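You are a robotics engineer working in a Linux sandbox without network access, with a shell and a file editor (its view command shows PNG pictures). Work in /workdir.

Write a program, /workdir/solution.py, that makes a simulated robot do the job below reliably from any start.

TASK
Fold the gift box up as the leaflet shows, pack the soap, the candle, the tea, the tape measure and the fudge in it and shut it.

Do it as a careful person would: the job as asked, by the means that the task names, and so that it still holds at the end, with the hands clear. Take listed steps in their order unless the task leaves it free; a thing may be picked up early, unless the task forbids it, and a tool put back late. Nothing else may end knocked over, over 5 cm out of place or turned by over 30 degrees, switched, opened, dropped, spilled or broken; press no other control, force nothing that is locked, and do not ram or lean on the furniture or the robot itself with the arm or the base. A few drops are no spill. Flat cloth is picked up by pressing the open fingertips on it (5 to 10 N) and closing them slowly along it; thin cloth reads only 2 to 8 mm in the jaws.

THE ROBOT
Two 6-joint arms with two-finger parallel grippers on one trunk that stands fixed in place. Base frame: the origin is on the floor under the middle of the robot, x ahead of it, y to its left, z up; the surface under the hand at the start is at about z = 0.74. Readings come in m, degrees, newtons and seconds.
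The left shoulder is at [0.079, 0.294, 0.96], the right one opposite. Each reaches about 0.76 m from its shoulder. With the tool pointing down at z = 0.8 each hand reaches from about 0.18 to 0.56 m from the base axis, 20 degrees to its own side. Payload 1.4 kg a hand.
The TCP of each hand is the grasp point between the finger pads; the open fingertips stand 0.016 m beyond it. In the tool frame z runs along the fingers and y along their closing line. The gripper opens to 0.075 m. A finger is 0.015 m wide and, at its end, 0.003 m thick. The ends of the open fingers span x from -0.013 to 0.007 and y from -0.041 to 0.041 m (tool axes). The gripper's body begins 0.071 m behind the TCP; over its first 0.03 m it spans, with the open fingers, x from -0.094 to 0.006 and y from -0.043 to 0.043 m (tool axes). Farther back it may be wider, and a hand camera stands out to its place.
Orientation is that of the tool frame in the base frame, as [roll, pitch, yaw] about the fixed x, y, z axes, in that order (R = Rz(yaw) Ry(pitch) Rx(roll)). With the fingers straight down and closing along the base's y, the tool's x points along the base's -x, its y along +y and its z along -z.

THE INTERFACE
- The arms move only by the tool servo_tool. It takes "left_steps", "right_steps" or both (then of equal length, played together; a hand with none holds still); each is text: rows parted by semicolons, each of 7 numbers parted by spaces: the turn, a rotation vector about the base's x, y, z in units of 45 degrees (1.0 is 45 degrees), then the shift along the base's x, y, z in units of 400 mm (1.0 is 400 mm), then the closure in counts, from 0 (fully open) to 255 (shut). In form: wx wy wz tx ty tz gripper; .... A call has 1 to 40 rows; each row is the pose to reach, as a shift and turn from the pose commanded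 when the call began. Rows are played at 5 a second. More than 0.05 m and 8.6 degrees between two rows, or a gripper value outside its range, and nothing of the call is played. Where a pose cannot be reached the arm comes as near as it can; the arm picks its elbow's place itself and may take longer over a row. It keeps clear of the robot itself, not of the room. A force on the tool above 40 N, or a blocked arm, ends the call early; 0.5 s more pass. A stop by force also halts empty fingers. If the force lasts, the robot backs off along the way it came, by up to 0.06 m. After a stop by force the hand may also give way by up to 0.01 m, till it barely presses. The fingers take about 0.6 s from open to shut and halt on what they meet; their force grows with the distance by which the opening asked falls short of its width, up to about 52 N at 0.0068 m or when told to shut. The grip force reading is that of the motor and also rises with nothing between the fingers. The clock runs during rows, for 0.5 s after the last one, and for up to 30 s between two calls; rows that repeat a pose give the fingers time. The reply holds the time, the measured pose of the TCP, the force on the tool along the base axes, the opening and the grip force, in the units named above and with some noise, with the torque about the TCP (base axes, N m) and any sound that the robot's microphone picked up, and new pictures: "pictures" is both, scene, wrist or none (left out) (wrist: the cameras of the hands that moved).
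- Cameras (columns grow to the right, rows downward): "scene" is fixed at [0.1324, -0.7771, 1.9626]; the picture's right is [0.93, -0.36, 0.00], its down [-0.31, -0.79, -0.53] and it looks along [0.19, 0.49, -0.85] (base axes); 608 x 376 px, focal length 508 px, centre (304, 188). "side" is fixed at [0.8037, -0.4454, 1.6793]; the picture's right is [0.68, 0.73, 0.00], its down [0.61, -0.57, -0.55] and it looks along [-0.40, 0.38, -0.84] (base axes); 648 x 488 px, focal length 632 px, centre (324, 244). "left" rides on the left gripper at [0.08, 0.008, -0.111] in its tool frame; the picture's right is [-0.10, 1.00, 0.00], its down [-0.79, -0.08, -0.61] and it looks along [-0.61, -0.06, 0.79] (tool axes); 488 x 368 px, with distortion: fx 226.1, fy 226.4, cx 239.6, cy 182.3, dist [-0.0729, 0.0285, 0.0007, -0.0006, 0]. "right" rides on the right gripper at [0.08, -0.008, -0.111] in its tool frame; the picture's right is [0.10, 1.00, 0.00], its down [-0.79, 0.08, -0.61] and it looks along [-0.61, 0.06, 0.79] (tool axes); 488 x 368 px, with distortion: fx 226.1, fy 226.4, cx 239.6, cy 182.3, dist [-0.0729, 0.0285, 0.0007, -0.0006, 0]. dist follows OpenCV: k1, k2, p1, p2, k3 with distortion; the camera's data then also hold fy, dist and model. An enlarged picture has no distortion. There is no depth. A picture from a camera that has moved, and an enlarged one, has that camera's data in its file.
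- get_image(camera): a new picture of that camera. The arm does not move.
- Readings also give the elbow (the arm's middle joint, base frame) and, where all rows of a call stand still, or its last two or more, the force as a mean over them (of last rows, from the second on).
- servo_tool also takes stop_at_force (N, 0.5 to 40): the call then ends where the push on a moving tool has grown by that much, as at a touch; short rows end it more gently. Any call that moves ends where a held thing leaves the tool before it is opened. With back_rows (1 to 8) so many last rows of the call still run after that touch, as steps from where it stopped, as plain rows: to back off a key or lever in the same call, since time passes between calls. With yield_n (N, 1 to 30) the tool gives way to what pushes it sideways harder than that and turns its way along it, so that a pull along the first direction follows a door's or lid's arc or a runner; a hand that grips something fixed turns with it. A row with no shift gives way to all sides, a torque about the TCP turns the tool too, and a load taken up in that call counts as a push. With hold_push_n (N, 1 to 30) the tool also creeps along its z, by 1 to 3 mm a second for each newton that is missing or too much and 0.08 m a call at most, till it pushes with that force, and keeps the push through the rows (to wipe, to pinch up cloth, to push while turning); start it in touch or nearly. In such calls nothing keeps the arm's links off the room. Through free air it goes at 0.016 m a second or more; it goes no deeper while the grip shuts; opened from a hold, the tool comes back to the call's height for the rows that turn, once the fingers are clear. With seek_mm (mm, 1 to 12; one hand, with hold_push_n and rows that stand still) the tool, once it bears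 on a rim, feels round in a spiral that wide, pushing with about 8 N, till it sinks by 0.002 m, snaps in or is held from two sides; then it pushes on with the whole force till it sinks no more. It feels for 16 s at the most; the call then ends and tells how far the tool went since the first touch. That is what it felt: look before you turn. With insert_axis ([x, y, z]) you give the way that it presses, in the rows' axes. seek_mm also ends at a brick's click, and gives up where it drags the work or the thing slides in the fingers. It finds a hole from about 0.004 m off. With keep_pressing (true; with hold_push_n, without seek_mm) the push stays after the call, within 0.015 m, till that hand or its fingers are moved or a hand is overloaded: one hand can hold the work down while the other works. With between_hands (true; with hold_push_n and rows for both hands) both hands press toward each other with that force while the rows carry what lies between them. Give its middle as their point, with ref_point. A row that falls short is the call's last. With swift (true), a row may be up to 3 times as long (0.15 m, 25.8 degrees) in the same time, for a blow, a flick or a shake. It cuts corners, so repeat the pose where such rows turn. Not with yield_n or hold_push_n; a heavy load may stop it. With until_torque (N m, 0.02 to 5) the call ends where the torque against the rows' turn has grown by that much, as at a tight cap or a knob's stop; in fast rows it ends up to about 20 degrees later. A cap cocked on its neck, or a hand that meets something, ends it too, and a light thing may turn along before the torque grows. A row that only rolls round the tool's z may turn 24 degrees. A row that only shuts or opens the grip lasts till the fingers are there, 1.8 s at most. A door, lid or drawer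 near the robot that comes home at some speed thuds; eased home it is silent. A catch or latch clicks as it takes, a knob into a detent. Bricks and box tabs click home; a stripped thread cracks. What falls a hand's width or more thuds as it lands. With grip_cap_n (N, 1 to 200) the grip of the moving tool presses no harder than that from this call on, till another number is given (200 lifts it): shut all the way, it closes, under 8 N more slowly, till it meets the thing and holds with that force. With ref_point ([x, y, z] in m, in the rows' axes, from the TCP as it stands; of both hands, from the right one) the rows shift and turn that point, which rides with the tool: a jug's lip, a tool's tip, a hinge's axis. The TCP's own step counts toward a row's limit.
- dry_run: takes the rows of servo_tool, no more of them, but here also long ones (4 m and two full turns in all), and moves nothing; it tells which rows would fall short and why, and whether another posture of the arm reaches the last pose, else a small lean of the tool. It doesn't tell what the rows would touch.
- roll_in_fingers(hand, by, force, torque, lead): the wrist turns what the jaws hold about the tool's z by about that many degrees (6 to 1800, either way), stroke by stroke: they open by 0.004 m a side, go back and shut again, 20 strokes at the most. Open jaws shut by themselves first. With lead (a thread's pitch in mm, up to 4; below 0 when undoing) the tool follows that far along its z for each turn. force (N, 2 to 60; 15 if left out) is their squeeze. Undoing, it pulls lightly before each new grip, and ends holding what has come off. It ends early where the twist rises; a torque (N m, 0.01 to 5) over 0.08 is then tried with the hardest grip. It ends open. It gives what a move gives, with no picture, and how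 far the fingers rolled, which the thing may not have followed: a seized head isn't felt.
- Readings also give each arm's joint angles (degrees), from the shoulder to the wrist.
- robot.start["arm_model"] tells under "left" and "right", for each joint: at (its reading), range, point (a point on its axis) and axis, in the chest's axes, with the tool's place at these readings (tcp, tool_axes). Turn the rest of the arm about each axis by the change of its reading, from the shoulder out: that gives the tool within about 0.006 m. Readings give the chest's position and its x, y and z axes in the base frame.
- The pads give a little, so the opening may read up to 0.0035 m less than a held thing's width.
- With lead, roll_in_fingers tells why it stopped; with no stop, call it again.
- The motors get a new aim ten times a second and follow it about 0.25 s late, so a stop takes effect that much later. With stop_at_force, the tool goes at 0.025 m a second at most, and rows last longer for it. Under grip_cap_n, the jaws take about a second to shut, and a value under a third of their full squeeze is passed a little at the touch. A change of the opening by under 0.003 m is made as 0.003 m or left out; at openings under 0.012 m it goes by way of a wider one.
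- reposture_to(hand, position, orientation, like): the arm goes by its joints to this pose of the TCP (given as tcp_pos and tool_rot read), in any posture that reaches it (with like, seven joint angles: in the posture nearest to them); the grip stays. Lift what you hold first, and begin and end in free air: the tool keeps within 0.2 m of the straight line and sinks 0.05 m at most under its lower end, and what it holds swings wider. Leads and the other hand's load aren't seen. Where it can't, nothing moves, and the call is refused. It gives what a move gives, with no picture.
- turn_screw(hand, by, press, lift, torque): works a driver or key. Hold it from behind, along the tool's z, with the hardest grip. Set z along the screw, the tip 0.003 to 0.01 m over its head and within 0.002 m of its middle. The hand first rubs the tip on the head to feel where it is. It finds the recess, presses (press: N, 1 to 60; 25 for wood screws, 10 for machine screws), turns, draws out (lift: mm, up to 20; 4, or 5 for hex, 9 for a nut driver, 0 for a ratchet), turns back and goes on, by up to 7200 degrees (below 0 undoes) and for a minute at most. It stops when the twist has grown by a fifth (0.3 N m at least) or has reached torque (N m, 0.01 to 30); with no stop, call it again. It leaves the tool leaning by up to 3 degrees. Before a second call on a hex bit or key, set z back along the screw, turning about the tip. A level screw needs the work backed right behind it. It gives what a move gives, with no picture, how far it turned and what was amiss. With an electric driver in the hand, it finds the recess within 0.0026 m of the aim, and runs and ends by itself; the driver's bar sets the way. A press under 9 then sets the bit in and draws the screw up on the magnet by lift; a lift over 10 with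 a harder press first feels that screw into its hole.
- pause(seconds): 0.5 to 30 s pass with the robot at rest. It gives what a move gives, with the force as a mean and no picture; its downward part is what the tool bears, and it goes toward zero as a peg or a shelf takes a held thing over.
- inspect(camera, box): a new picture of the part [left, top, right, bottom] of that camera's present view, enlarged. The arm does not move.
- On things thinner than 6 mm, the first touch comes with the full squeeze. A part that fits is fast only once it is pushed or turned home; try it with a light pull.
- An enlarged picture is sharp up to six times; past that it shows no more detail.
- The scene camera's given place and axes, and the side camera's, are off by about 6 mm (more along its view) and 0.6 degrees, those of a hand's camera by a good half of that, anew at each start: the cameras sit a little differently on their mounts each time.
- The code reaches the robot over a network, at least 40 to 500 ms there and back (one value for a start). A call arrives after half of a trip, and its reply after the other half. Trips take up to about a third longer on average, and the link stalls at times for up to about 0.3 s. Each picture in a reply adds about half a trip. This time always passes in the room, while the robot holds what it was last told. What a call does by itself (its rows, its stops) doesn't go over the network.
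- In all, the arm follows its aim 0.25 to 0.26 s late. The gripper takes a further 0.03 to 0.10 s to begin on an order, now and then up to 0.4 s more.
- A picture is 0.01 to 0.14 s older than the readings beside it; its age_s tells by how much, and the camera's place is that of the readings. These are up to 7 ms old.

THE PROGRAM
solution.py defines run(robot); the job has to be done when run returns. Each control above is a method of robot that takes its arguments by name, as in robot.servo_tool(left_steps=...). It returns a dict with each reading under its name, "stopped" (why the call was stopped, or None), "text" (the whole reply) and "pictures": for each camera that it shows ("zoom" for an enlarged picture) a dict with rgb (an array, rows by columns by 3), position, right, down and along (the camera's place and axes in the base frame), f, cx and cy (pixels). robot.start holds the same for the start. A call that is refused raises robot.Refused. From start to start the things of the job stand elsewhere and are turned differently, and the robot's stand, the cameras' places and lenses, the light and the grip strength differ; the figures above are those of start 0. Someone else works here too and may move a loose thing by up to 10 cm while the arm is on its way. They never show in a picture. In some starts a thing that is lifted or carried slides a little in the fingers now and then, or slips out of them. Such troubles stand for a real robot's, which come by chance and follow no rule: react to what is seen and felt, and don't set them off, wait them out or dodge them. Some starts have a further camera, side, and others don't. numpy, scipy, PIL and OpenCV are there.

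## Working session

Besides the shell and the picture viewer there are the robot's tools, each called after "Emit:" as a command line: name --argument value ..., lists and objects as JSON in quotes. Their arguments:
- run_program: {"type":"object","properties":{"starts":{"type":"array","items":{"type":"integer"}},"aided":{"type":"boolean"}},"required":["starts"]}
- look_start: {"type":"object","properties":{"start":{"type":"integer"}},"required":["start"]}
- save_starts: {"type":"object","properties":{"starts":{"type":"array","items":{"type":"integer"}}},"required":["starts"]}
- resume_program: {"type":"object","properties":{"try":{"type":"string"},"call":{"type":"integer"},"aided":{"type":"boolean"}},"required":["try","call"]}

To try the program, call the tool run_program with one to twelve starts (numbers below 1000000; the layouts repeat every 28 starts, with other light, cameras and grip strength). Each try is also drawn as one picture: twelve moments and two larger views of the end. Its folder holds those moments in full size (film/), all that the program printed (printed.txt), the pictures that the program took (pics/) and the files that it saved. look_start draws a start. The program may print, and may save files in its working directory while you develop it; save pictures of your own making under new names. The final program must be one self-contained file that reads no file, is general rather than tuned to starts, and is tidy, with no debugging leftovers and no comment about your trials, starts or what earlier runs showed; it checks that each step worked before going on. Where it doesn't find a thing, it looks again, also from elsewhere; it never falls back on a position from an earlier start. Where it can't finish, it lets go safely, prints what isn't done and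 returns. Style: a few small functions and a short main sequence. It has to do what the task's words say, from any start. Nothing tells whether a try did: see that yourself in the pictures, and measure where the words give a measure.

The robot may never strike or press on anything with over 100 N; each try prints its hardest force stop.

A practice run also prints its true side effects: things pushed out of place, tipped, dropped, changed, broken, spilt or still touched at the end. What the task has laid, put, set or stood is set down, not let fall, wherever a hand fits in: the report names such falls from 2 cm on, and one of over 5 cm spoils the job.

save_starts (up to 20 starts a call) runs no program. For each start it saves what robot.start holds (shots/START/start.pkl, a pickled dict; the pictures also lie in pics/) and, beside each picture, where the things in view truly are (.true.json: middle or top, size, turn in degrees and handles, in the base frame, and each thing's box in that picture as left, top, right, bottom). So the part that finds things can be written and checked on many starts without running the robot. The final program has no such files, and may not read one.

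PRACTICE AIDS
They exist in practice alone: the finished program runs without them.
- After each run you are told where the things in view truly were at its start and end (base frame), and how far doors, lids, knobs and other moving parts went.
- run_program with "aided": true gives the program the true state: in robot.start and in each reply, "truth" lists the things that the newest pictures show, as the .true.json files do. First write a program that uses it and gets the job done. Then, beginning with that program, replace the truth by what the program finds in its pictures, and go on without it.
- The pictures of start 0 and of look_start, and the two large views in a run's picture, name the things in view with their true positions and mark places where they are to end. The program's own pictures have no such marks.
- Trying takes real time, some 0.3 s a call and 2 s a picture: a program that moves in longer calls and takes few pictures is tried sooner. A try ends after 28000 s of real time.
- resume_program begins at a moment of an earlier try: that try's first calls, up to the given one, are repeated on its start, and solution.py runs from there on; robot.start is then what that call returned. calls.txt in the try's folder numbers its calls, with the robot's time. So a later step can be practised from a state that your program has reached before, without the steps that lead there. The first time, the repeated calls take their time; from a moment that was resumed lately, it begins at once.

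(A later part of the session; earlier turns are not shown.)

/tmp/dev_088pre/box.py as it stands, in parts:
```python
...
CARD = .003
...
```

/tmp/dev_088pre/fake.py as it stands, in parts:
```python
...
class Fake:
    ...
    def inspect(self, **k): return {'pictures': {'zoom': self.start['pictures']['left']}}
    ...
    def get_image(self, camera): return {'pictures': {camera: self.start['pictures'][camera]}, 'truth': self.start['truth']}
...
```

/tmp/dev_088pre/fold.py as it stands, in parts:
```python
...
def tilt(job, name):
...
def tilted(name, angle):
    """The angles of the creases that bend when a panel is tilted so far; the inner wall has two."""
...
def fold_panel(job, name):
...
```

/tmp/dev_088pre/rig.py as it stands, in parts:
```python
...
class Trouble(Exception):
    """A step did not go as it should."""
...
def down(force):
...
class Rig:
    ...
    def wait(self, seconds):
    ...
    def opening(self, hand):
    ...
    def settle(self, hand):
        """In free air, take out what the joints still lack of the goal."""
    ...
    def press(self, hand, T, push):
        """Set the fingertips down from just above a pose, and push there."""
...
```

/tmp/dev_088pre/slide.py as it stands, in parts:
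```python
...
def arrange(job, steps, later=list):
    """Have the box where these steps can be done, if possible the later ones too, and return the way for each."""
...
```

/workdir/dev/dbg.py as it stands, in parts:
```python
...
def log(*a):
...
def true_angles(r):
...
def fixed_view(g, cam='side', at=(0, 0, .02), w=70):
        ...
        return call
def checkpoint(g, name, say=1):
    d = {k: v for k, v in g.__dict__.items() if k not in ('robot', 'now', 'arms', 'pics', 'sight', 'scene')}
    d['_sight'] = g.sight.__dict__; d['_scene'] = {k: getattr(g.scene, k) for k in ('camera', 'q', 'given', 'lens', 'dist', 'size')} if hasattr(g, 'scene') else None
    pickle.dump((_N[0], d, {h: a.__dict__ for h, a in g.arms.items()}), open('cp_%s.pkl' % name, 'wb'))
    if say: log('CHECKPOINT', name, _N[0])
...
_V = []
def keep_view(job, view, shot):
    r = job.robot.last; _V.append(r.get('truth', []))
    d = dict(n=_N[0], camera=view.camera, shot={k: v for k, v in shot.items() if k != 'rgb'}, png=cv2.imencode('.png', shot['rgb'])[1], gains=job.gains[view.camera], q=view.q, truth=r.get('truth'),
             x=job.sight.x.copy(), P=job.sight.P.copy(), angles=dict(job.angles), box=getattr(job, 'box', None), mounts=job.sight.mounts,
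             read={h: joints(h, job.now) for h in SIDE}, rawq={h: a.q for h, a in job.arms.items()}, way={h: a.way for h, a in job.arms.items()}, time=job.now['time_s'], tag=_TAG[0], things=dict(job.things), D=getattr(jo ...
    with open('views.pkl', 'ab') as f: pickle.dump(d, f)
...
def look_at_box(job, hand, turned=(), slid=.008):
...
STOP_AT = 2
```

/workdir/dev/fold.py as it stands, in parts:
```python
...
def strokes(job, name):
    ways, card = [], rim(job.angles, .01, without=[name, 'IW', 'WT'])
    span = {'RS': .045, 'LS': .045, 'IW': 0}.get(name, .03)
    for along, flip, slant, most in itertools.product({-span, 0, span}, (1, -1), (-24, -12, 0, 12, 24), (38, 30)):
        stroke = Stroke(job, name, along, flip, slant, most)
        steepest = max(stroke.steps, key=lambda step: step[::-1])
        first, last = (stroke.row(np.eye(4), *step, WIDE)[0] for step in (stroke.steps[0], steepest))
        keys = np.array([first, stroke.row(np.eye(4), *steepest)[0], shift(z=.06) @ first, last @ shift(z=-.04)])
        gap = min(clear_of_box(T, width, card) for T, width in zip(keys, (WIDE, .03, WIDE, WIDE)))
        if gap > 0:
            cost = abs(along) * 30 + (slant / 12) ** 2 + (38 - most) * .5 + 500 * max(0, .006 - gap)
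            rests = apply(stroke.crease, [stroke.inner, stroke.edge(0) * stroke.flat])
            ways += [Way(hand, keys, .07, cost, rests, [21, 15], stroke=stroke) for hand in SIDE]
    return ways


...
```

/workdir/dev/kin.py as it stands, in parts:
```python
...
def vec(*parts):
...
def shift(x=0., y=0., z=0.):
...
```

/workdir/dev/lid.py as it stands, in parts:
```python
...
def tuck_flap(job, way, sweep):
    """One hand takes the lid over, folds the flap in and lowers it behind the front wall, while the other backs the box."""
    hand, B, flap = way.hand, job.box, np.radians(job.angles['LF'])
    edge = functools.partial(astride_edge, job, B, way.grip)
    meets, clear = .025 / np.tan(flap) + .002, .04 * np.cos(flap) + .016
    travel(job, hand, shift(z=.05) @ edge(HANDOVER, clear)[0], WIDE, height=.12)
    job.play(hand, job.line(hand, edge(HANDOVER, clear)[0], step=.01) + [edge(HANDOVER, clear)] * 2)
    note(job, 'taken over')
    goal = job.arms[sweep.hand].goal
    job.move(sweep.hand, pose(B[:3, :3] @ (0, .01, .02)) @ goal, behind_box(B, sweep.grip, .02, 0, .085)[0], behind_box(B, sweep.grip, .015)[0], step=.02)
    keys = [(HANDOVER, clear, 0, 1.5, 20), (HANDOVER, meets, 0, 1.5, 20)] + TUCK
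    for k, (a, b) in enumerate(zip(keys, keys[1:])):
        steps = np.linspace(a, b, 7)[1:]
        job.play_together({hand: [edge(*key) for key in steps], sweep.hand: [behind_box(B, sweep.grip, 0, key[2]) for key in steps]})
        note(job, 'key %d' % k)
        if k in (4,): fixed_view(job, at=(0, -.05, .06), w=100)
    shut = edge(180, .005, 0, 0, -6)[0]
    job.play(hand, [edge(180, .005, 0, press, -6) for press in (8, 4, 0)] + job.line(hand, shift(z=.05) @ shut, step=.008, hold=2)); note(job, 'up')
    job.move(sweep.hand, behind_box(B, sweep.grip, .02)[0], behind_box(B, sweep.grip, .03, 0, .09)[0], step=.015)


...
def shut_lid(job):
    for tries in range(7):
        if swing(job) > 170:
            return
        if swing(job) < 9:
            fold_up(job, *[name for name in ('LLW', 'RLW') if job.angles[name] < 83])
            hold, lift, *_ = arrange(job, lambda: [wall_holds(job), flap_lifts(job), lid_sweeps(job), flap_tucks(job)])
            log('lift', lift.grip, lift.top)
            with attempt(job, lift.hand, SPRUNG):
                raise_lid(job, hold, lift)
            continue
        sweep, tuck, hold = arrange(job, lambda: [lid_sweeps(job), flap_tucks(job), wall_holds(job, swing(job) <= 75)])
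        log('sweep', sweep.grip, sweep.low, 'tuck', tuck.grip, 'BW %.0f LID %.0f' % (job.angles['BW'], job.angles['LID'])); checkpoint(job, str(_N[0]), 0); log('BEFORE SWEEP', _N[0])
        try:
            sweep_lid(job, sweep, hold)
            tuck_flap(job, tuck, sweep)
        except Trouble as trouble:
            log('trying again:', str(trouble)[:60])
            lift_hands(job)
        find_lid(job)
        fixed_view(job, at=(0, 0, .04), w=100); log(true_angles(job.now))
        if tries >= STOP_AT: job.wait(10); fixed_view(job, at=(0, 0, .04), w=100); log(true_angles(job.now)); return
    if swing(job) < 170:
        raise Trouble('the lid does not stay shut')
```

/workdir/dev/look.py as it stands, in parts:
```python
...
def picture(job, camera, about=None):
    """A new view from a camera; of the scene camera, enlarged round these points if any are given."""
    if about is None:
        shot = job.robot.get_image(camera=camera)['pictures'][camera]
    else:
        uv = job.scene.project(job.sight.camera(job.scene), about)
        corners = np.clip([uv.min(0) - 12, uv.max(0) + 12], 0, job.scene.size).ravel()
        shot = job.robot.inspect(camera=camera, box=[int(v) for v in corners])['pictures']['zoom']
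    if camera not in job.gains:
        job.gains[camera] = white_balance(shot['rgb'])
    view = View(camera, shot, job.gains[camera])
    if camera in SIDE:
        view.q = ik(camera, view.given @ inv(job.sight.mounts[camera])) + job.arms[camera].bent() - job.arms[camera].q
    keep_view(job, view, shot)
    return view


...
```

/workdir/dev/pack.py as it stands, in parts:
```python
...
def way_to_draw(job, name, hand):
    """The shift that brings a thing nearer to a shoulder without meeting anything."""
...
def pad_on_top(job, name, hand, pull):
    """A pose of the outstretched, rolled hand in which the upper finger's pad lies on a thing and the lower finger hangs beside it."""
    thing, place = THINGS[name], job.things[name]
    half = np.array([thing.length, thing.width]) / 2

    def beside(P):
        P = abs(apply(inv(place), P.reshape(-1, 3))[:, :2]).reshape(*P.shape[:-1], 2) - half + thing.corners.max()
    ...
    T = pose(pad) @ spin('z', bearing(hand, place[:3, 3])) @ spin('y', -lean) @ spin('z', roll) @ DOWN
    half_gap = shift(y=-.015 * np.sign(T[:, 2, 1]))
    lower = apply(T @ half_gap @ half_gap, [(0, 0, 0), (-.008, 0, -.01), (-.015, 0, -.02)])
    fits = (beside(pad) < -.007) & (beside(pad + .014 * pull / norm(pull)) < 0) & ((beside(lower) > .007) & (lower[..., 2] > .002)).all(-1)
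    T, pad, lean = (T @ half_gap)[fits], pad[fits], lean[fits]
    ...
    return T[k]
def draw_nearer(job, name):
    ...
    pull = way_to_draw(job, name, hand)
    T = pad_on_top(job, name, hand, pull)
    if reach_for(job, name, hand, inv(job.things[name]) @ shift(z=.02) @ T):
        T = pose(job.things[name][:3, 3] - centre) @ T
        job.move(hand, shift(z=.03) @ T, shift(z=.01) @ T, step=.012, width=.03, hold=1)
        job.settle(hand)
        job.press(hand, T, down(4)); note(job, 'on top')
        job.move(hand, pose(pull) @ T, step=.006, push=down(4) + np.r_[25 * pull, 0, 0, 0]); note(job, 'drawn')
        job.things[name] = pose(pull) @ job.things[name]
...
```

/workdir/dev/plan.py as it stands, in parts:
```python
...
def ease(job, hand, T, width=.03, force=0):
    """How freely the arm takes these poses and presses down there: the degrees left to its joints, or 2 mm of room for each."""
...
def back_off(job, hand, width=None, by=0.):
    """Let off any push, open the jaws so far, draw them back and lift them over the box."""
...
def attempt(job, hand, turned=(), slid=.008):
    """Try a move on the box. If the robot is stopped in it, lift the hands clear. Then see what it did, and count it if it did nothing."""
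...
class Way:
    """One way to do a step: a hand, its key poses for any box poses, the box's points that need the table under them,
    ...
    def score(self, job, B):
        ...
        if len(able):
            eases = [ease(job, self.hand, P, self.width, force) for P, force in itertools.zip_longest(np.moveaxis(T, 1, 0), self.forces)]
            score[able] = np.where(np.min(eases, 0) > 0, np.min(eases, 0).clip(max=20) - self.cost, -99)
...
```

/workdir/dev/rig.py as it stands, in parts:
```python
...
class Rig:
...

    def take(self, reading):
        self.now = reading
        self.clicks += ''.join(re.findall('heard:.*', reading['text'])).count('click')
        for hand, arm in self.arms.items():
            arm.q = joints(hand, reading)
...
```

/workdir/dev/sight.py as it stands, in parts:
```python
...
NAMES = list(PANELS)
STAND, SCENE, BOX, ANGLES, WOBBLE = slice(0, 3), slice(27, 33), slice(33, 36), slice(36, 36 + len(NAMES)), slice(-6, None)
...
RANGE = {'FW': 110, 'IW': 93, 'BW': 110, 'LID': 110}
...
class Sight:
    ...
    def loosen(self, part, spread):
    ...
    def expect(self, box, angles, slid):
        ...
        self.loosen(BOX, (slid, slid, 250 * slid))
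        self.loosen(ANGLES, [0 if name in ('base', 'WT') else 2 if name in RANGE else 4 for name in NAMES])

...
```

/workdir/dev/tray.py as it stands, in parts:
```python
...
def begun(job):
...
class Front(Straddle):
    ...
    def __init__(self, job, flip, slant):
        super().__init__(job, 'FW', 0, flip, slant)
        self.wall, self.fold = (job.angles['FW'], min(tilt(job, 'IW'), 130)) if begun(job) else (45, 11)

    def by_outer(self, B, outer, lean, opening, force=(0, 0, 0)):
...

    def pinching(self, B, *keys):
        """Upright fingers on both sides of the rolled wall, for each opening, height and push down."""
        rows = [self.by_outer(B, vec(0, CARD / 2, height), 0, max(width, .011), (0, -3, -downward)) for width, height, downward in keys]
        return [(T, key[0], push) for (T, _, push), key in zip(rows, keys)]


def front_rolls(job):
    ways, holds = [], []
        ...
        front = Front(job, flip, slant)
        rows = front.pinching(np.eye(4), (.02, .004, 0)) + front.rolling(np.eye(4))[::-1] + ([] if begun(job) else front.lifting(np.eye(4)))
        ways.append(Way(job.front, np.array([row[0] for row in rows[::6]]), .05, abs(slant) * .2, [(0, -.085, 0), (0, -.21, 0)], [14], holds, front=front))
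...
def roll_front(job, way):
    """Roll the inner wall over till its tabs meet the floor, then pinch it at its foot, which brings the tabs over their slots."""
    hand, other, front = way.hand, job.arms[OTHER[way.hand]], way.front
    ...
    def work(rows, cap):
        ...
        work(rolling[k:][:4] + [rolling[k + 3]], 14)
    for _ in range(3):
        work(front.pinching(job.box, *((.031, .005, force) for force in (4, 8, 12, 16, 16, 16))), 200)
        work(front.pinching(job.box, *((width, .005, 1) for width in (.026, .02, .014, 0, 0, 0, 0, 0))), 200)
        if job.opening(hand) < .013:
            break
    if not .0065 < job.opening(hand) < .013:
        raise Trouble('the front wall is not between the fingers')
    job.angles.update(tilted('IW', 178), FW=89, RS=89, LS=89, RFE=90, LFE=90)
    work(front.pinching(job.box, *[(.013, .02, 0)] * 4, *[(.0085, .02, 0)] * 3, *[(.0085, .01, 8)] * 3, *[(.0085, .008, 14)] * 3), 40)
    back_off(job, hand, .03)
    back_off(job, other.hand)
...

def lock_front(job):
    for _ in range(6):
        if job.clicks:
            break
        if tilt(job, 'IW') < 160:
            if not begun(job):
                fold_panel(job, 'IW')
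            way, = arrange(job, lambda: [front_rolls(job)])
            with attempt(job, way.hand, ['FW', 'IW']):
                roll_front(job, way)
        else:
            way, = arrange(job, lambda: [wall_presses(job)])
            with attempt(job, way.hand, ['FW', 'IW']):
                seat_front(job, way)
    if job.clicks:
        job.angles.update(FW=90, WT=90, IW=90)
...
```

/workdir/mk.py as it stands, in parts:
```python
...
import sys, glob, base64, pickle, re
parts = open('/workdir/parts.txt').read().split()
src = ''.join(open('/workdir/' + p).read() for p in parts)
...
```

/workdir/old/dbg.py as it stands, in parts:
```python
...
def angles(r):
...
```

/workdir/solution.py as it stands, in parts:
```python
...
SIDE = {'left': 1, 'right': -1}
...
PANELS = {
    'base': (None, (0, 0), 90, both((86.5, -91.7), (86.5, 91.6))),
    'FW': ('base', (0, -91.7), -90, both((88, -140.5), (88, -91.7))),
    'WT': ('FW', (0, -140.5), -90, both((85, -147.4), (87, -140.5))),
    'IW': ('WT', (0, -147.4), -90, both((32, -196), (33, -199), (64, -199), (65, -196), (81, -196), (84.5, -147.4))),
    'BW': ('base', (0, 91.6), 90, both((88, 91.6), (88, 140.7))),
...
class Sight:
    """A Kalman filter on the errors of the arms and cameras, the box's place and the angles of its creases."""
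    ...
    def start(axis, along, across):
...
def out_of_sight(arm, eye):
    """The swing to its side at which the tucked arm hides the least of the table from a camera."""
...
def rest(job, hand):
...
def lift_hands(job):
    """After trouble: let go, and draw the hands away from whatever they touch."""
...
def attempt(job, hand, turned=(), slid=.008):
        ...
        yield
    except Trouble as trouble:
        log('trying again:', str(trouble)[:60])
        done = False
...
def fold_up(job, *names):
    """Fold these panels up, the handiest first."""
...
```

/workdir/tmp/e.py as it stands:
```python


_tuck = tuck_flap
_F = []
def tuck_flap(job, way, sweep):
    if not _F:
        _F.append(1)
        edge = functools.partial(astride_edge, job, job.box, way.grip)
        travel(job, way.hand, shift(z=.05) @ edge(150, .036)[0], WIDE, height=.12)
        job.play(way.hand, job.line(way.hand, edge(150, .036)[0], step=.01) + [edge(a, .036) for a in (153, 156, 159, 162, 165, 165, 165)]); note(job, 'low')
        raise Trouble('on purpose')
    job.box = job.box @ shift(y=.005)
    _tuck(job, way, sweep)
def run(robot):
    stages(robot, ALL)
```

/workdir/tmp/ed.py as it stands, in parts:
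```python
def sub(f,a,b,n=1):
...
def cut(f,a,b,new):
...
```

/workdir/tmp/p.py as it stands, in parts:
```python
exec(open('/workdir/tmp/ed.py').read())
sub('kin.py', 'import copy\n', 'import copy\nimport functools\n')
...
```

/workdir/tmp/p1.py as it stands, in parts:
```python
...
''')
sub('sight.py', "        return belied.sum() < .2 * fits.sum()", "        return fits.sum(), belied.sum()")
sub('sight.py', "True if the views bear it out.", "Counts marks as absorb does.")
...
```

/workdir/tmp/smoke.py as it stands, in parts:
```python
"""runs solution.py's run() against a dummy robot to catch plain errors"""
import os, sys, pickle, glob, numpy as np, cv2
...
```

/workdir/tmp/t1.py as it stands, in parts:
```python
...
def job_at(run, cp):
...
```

```bash
cd /workdir; cp -r dev /tmp/dev_091; python3 - <<'E'
exec(open('tmp/ed.py').read())
# untouched creases stay flat
sub('sight.py',"""        self.loosen(ANGLES, [0 if name in ('base', 'WT') else 2 if name in RANGE else 4 for name in NAMES])""",
"""        flat = [name in ('base', 'WT') or abs(angles[name]) < .5 and name[-1] != 'E' for name in NAMES]
        self.loosen(ANGLES, np.where(flat, 0, [2 if name in RANGE else 4 for name in NAMES]))""")
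# width for each key
sub('plan.py',"""            eases = [ease(job, self.hand, P, self.width, force) for P, force in itertools.zip_longest(np.moveaxis(T, 1, 0), self.forces)]""",
"""            keys = itertools.zip_longest(np.moveaxis(T, 1, 0), np.broadcast_to(self.width, T.shape[1]), self.forces)
            eases = [ease(job, self.hand, *key) for key in keys]""")
sub('fold.py',"Way(hand, keys, .07, cost, rests, [21, 15], stroke=stroke)","Way(hand, keys, (.07, .035, .07, .07), cost, rests, [21, 15], stroke=stroke)")
# clicks in every reply
sub('rig.py',"""    def take(self, reading):
        self.now = reading
        self.clicks += ''.join(re.findall('heard:.*', reading['text'])).count('click')
""","""    def listen(self, reply):
        self.clicks += ''.join(re.findall('heard:.*', reply['text'])).count('click')
        return reply

    def take(self, reading):
        self.now = self.listen(reading)
""")
sub('look.py',"job.robot.get_image(camera=camera)['pictures'][camera]","job.listen(job.robot.get_image(camera=camera))['pictures'][camera]")
sub('look.py',"job.robot.inspect(camera=camera, box=[int(v) for v in corners])['pictures']['zoom']","job.listen(job.robot.inspect(camera=camera, box=[int(v) for v in corners]))['pictures']['zoom']")
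# front wall
sub('tray.py',"""        self.wall, self.fold = (job.angles['FW'], min(tilt(job, 'IW'), 130)) if begun(job) else (45, 11)""",
"""        self.wall, self.fold = (job.angles['FW'], min(tilt(job, 'IW'), 125)) if begun(job) else (45, 11)""")
cut('tray.py',"    def pinching(self","def front_rolls",'''    def pinching(self, B, *keys):
        """The fingers on both sides of the rolled wall, for each opening, height, push down and lean toward the inside."""
        rows = [self.by_outer(B, vec(0, CARD / 2, height), lean, max(width, .011), (0, -3, -downward)) for width, height, downward, lean in keys]
        return [(T, key[0], push) for (T, _, push), key in zip(rows, keys)]


''')
sub('tray.py',"(.02, .004, 0))","(.02, .004, 0, 0))")
cut('tray.py',"    for _ in range(3):\n        work(front.pinching","    back_off(job, hand, .03)","""    for _ in range(3):
        work(front.pinching(job.box, *((.031, .005, force, 0) for force in (4, 8, 12, 16, 16, 16))), 200)
        work(front.pinching(job.box, *((width, .005, 1, 0) for width in (.026, .02, .014, 0, 0, 0, 0, 0))), 200)
        if .0065 < job.opening(hand) < .013:
            job.angles.update(tilted('IW', 178), FW=89, RS=89, LS=89, RFE=90, LFE=90)
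            work(front.pinching(job.box, *[(.013, .022, 0, 0)] * 5), 200)
            work(front.pinching(job.box, *[(0, .022, 0, 0)] * 5, *[(0, .02, 22 * part, 12 * part) for part in (.2, .4, .6, .8, 1, 1, 1, 1, .5, 0)]), 16)
            if job.clicks:
                break
""")
sub('tray.py','''    """Roll the inner wall over till its tabs meet the floor, then pinch it at its foot, which brings the tabs over their slots."""''',
'''    """Roll the inner wall over till its tabs meet the floor, pinch it at its foot, which brings them over their slots, and draw it down."""''')
cut('tray.py',"def lock_front",None,'''def lock_front(job):
    for tries in range(7):
        if job.clicks:
            return job.angles.update(FW=90, WT=90, IW=90)
        if tries % 2 and job.angles['FW'] > 78 and tilt(job, 'IW') > 160:
            step, ways = seat_front, wall_presses
        else:
            step, ways = roll_front, front_rolls
            if not begun(job):
                fold_panel(job, 'IW')
        way, = arrange(job, lambda: [ways(job)])
        with attempt(job, way.hand, ['FW', 'IW']):
            step(job, way)
    raise Trouble('the inner wall does not click in')
''')
# drawing a far thing
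sub('pack.py',"""    half_gap = shift(y=-.015 * np.sign(T[:, 2, 1]))""","""    half_gap = shift(y=-.012 * np.sign(T[:, 2, 1]))""")
sub('pack.py',"(lower[..., 2] > .002)","(lower[..., 2] > .005)")
sub('pack.py',"((beside(lower) > .007) &","((beside(lower) > .006) &")
sub('pack.py',"step=.012, width=.03, hold=1)\n        job.settle(hand)\n        job.press(hand, T, down(4))","step=.012, width=.024, hold=1)\n        job.settle(hand)\n        job.press(hand, T, push)")
sub('pack.py',"push=down(4) + np.r_[25 * pull","push=push + np.r_[25 * pull")
sub('pack.py',"    T = pad_on_top(job, name, hand, pull)\n","    T, push = pad_on_top(job, name, hand, pull), down((4, 7, 10)[job.mishaps % 3])\n")
sub('lid.py',"        if k in (4,): fixed_view(job, at=(0, -.05, .06), w=100)\n","")
sub('lid.py',"""        if tries >= STOP_AT: job.wait(10); fixed_view(job, at=(0, 0, .04), w=100); log(true_angles(job.now)); return\n""","")
E
sed -i '/^STOP_AT/d' dev/dbg.py; cp tmp/e_all.py tmp/e.py; python3 mk.py; python3 tmp/t1.py 2>&1 | cut -c1-200 | grep -v "^\["; cat > tmp/t2.py <<'E'
exec(open('/workdir/tmp/t1.py').read().split("if __name__")[0])
for run,cp in (('088_start33','survey'),):
    g=job_at(run,cp)
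    for m in (0,1,2,3):
        g.mishaps=m
        for n in ('tea',):
            h='left' if g.things[n][1,3]>0 else 'right'
            try: pad_on_top(g,n,h,way_to_draw(g,n,h))
            except Trouble as e: print(e)
for run,n in (('088_start4','soap'),):
    g=job_at(run,'survey');h='left' if g.things[n][1,3]>0 else 'right'; pad_on_top(g,n,h,way_to_draw(g,n,h))
E
python3 tmp/t2.py; cat out.txt; grep -h "^draw" runs/088_start12/out.txt
```

```text
{'base': 0.0, 'FW': 91.7, 'WT': 90.1, 'IW': 90.1, 'BW': -0.6, 'LID': 0.4, 'LF': 59.5, 'RS': 90.9, 'RFE': 89.9, 'RBE': 94.8, 'RLW': 59.1, 'LS': 90.6, 'LFE': 89.6, 'LBE': 93.0, 'LLW': 93.1}
94
72 12.0 12.0
{'base': 0.0, 'FW': 90.1, 'WT': 89.1, 'IW': 89.1, 'BW': -0.6, 'LID': -0.6, 'LF': 64.3, 'RS': 97.5, 'RFE': 89.2, 'RBE': 91.1, 'RLW': 57.4, 'LS': 84.3, 'LFE': 88.1, 'LBE': 86.7, 'LLW': 85.3}
94
76 12.0 12.0
draw tea score 6.7 -76,25,0 -24,-10,20 53 35
draw tea score 6.6 -76,25,0 -24,-7,20 53 45
draw tea score 6.7 -76,25,0 -24,-10,20 53 35
draw tea score 4.4 -76,25,0 -24,-7,20 53 35
draw soap score 18.0 -79,-11,0 -25,13,20 44 35
draw tea score 34.5 -79,-11,0 -19,14,20 44 35cat: out.txt: No such file or directory
```

```bash
cd /workdir; cat > dev/job.py <<'E'


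# ---------------------------------------------------------------- the job


class Job(Rig):
    """The robot, and what it knows of the table and all that is on it."""

    def __init__(self, robot):
        super().__init__(robot)
        self.sight, self.gains = Sight(robot.start), {}
        eye = np.subtract(robot.start['pictures']['scene']['position'], (0, 0, .74))
        self.aside = {hand: out_of_sight(arm, eye) for hand, arm in self.arms.items()}
        self.angles = dict.fromkeys(PANELS, 0.)
        self.things, self.front, self.mishaps = {}, None, 0


def persist(job, step):
    """Do a step. After trouble, take the hands away, look afresh and go on from what is seen."""
    for tries in range(3):
        try:
            if tries and job.front:
                take_hands_away(job)
                look_at_box(job, job.front, slid=.015)
            job.mishaps = tries
            return step(job)
        except Trouble as trouble:
            log('AGAIN', trouble)
            if tries == 2:
                raise


def take_hands_away(job):
    lift_hands(job)
    for hand in SIDE:
        with contextlib.suppress(Trouble):
            rest(job, hand)
E
cat > dev/main.py <<'E'


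STEPS = {'finding the box and the things': survey,
         'making room': clear_table,
         'folding the sides up': lambda job: fold_up(job, 'LS', 'RS'),
         'turning the ears in': fold_ears,
         'rolling the front wall in': lock_front,
         "folding the lid's flap and wings up": lambda job: fold_up(job, 'LF', 'LLW', 'RLW'),
         'packing': pack_all,
         'shutting the lid': shut_lid}


def run(robot):
    job, left = Job(robot), list(STEPS)
    try:
        while left:
            persist(job, STEPS[left[0]])
            left.pop(0)
        print('The box is folded, packed and shut.')
    except Trouble as trouble:
        print('Stopped, as %s. Not done: %s.' % (trouble, ', '.join(left)))
        take_hands_away(job)
E
cat > final.py <<'E'
"""Build the tidy solution.py from dev/."""
import ast
DEBUG = {'note', 'log', 'checkpoint', 'keep_view', 'fixed_view'}
parts = [p for p in open('parts.txt').read().split() if p not in ('dev/dbg.py', 'tmp/e.py')] + ['dev/main.py']
src = ''.join(open(p).read() for p in parts)
lines = src.split('\n')
nodes = [n for n in ast.walk(ast.parse(src)) if isinstance(n, ast.Expr) and isinstance(n.value, ast.Call) and getattr(n.value.func, 'id', '') in DEBUG]
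for n in sorted(nodes, key=lambda n: (-n.lineno, -n.col_offset)):
    assert n.lineno == n.end_lineno
    l = lines[n.lineno - 1]; a, b = l[:n.col_offset], l[n.end_col_offset:]
    l = a[:-2] + b if a.endswith('; ') else a + b[2:] if b.startswith('; ') else a + b
    lines[n.lineno - 1] = l if l.strip() else None
out = '\n'.join(l for l in lines if l is not None).replace(' as trouble:\n        done', ':\n        done')
ast.parse(out)
open('solution.py', 'w').write(out)
print(len(out.split('\n')), 'lines')
E
python3 final.py; python3 -m pyflakes solution.py 2>&1 | head; cp solution.py /tmp/final_0.py; python3 mk.py; python3 tmp/smoke.py 9 2>&1 | tail -3; tmp/simall.sh 068_start{5,7}
```

```text
2145 lines
python3.13: No module named pyflakes

068_start5 edge 0.300: drags 0 leads 6 draws 2 leeway 0 cpu 39 == shut 1609s cpu 2 
068_start7 edge 0.216: drags 1 leads 3 draws 0 leeway 3 cpu 36 == shut 1540s cpu 1 
```

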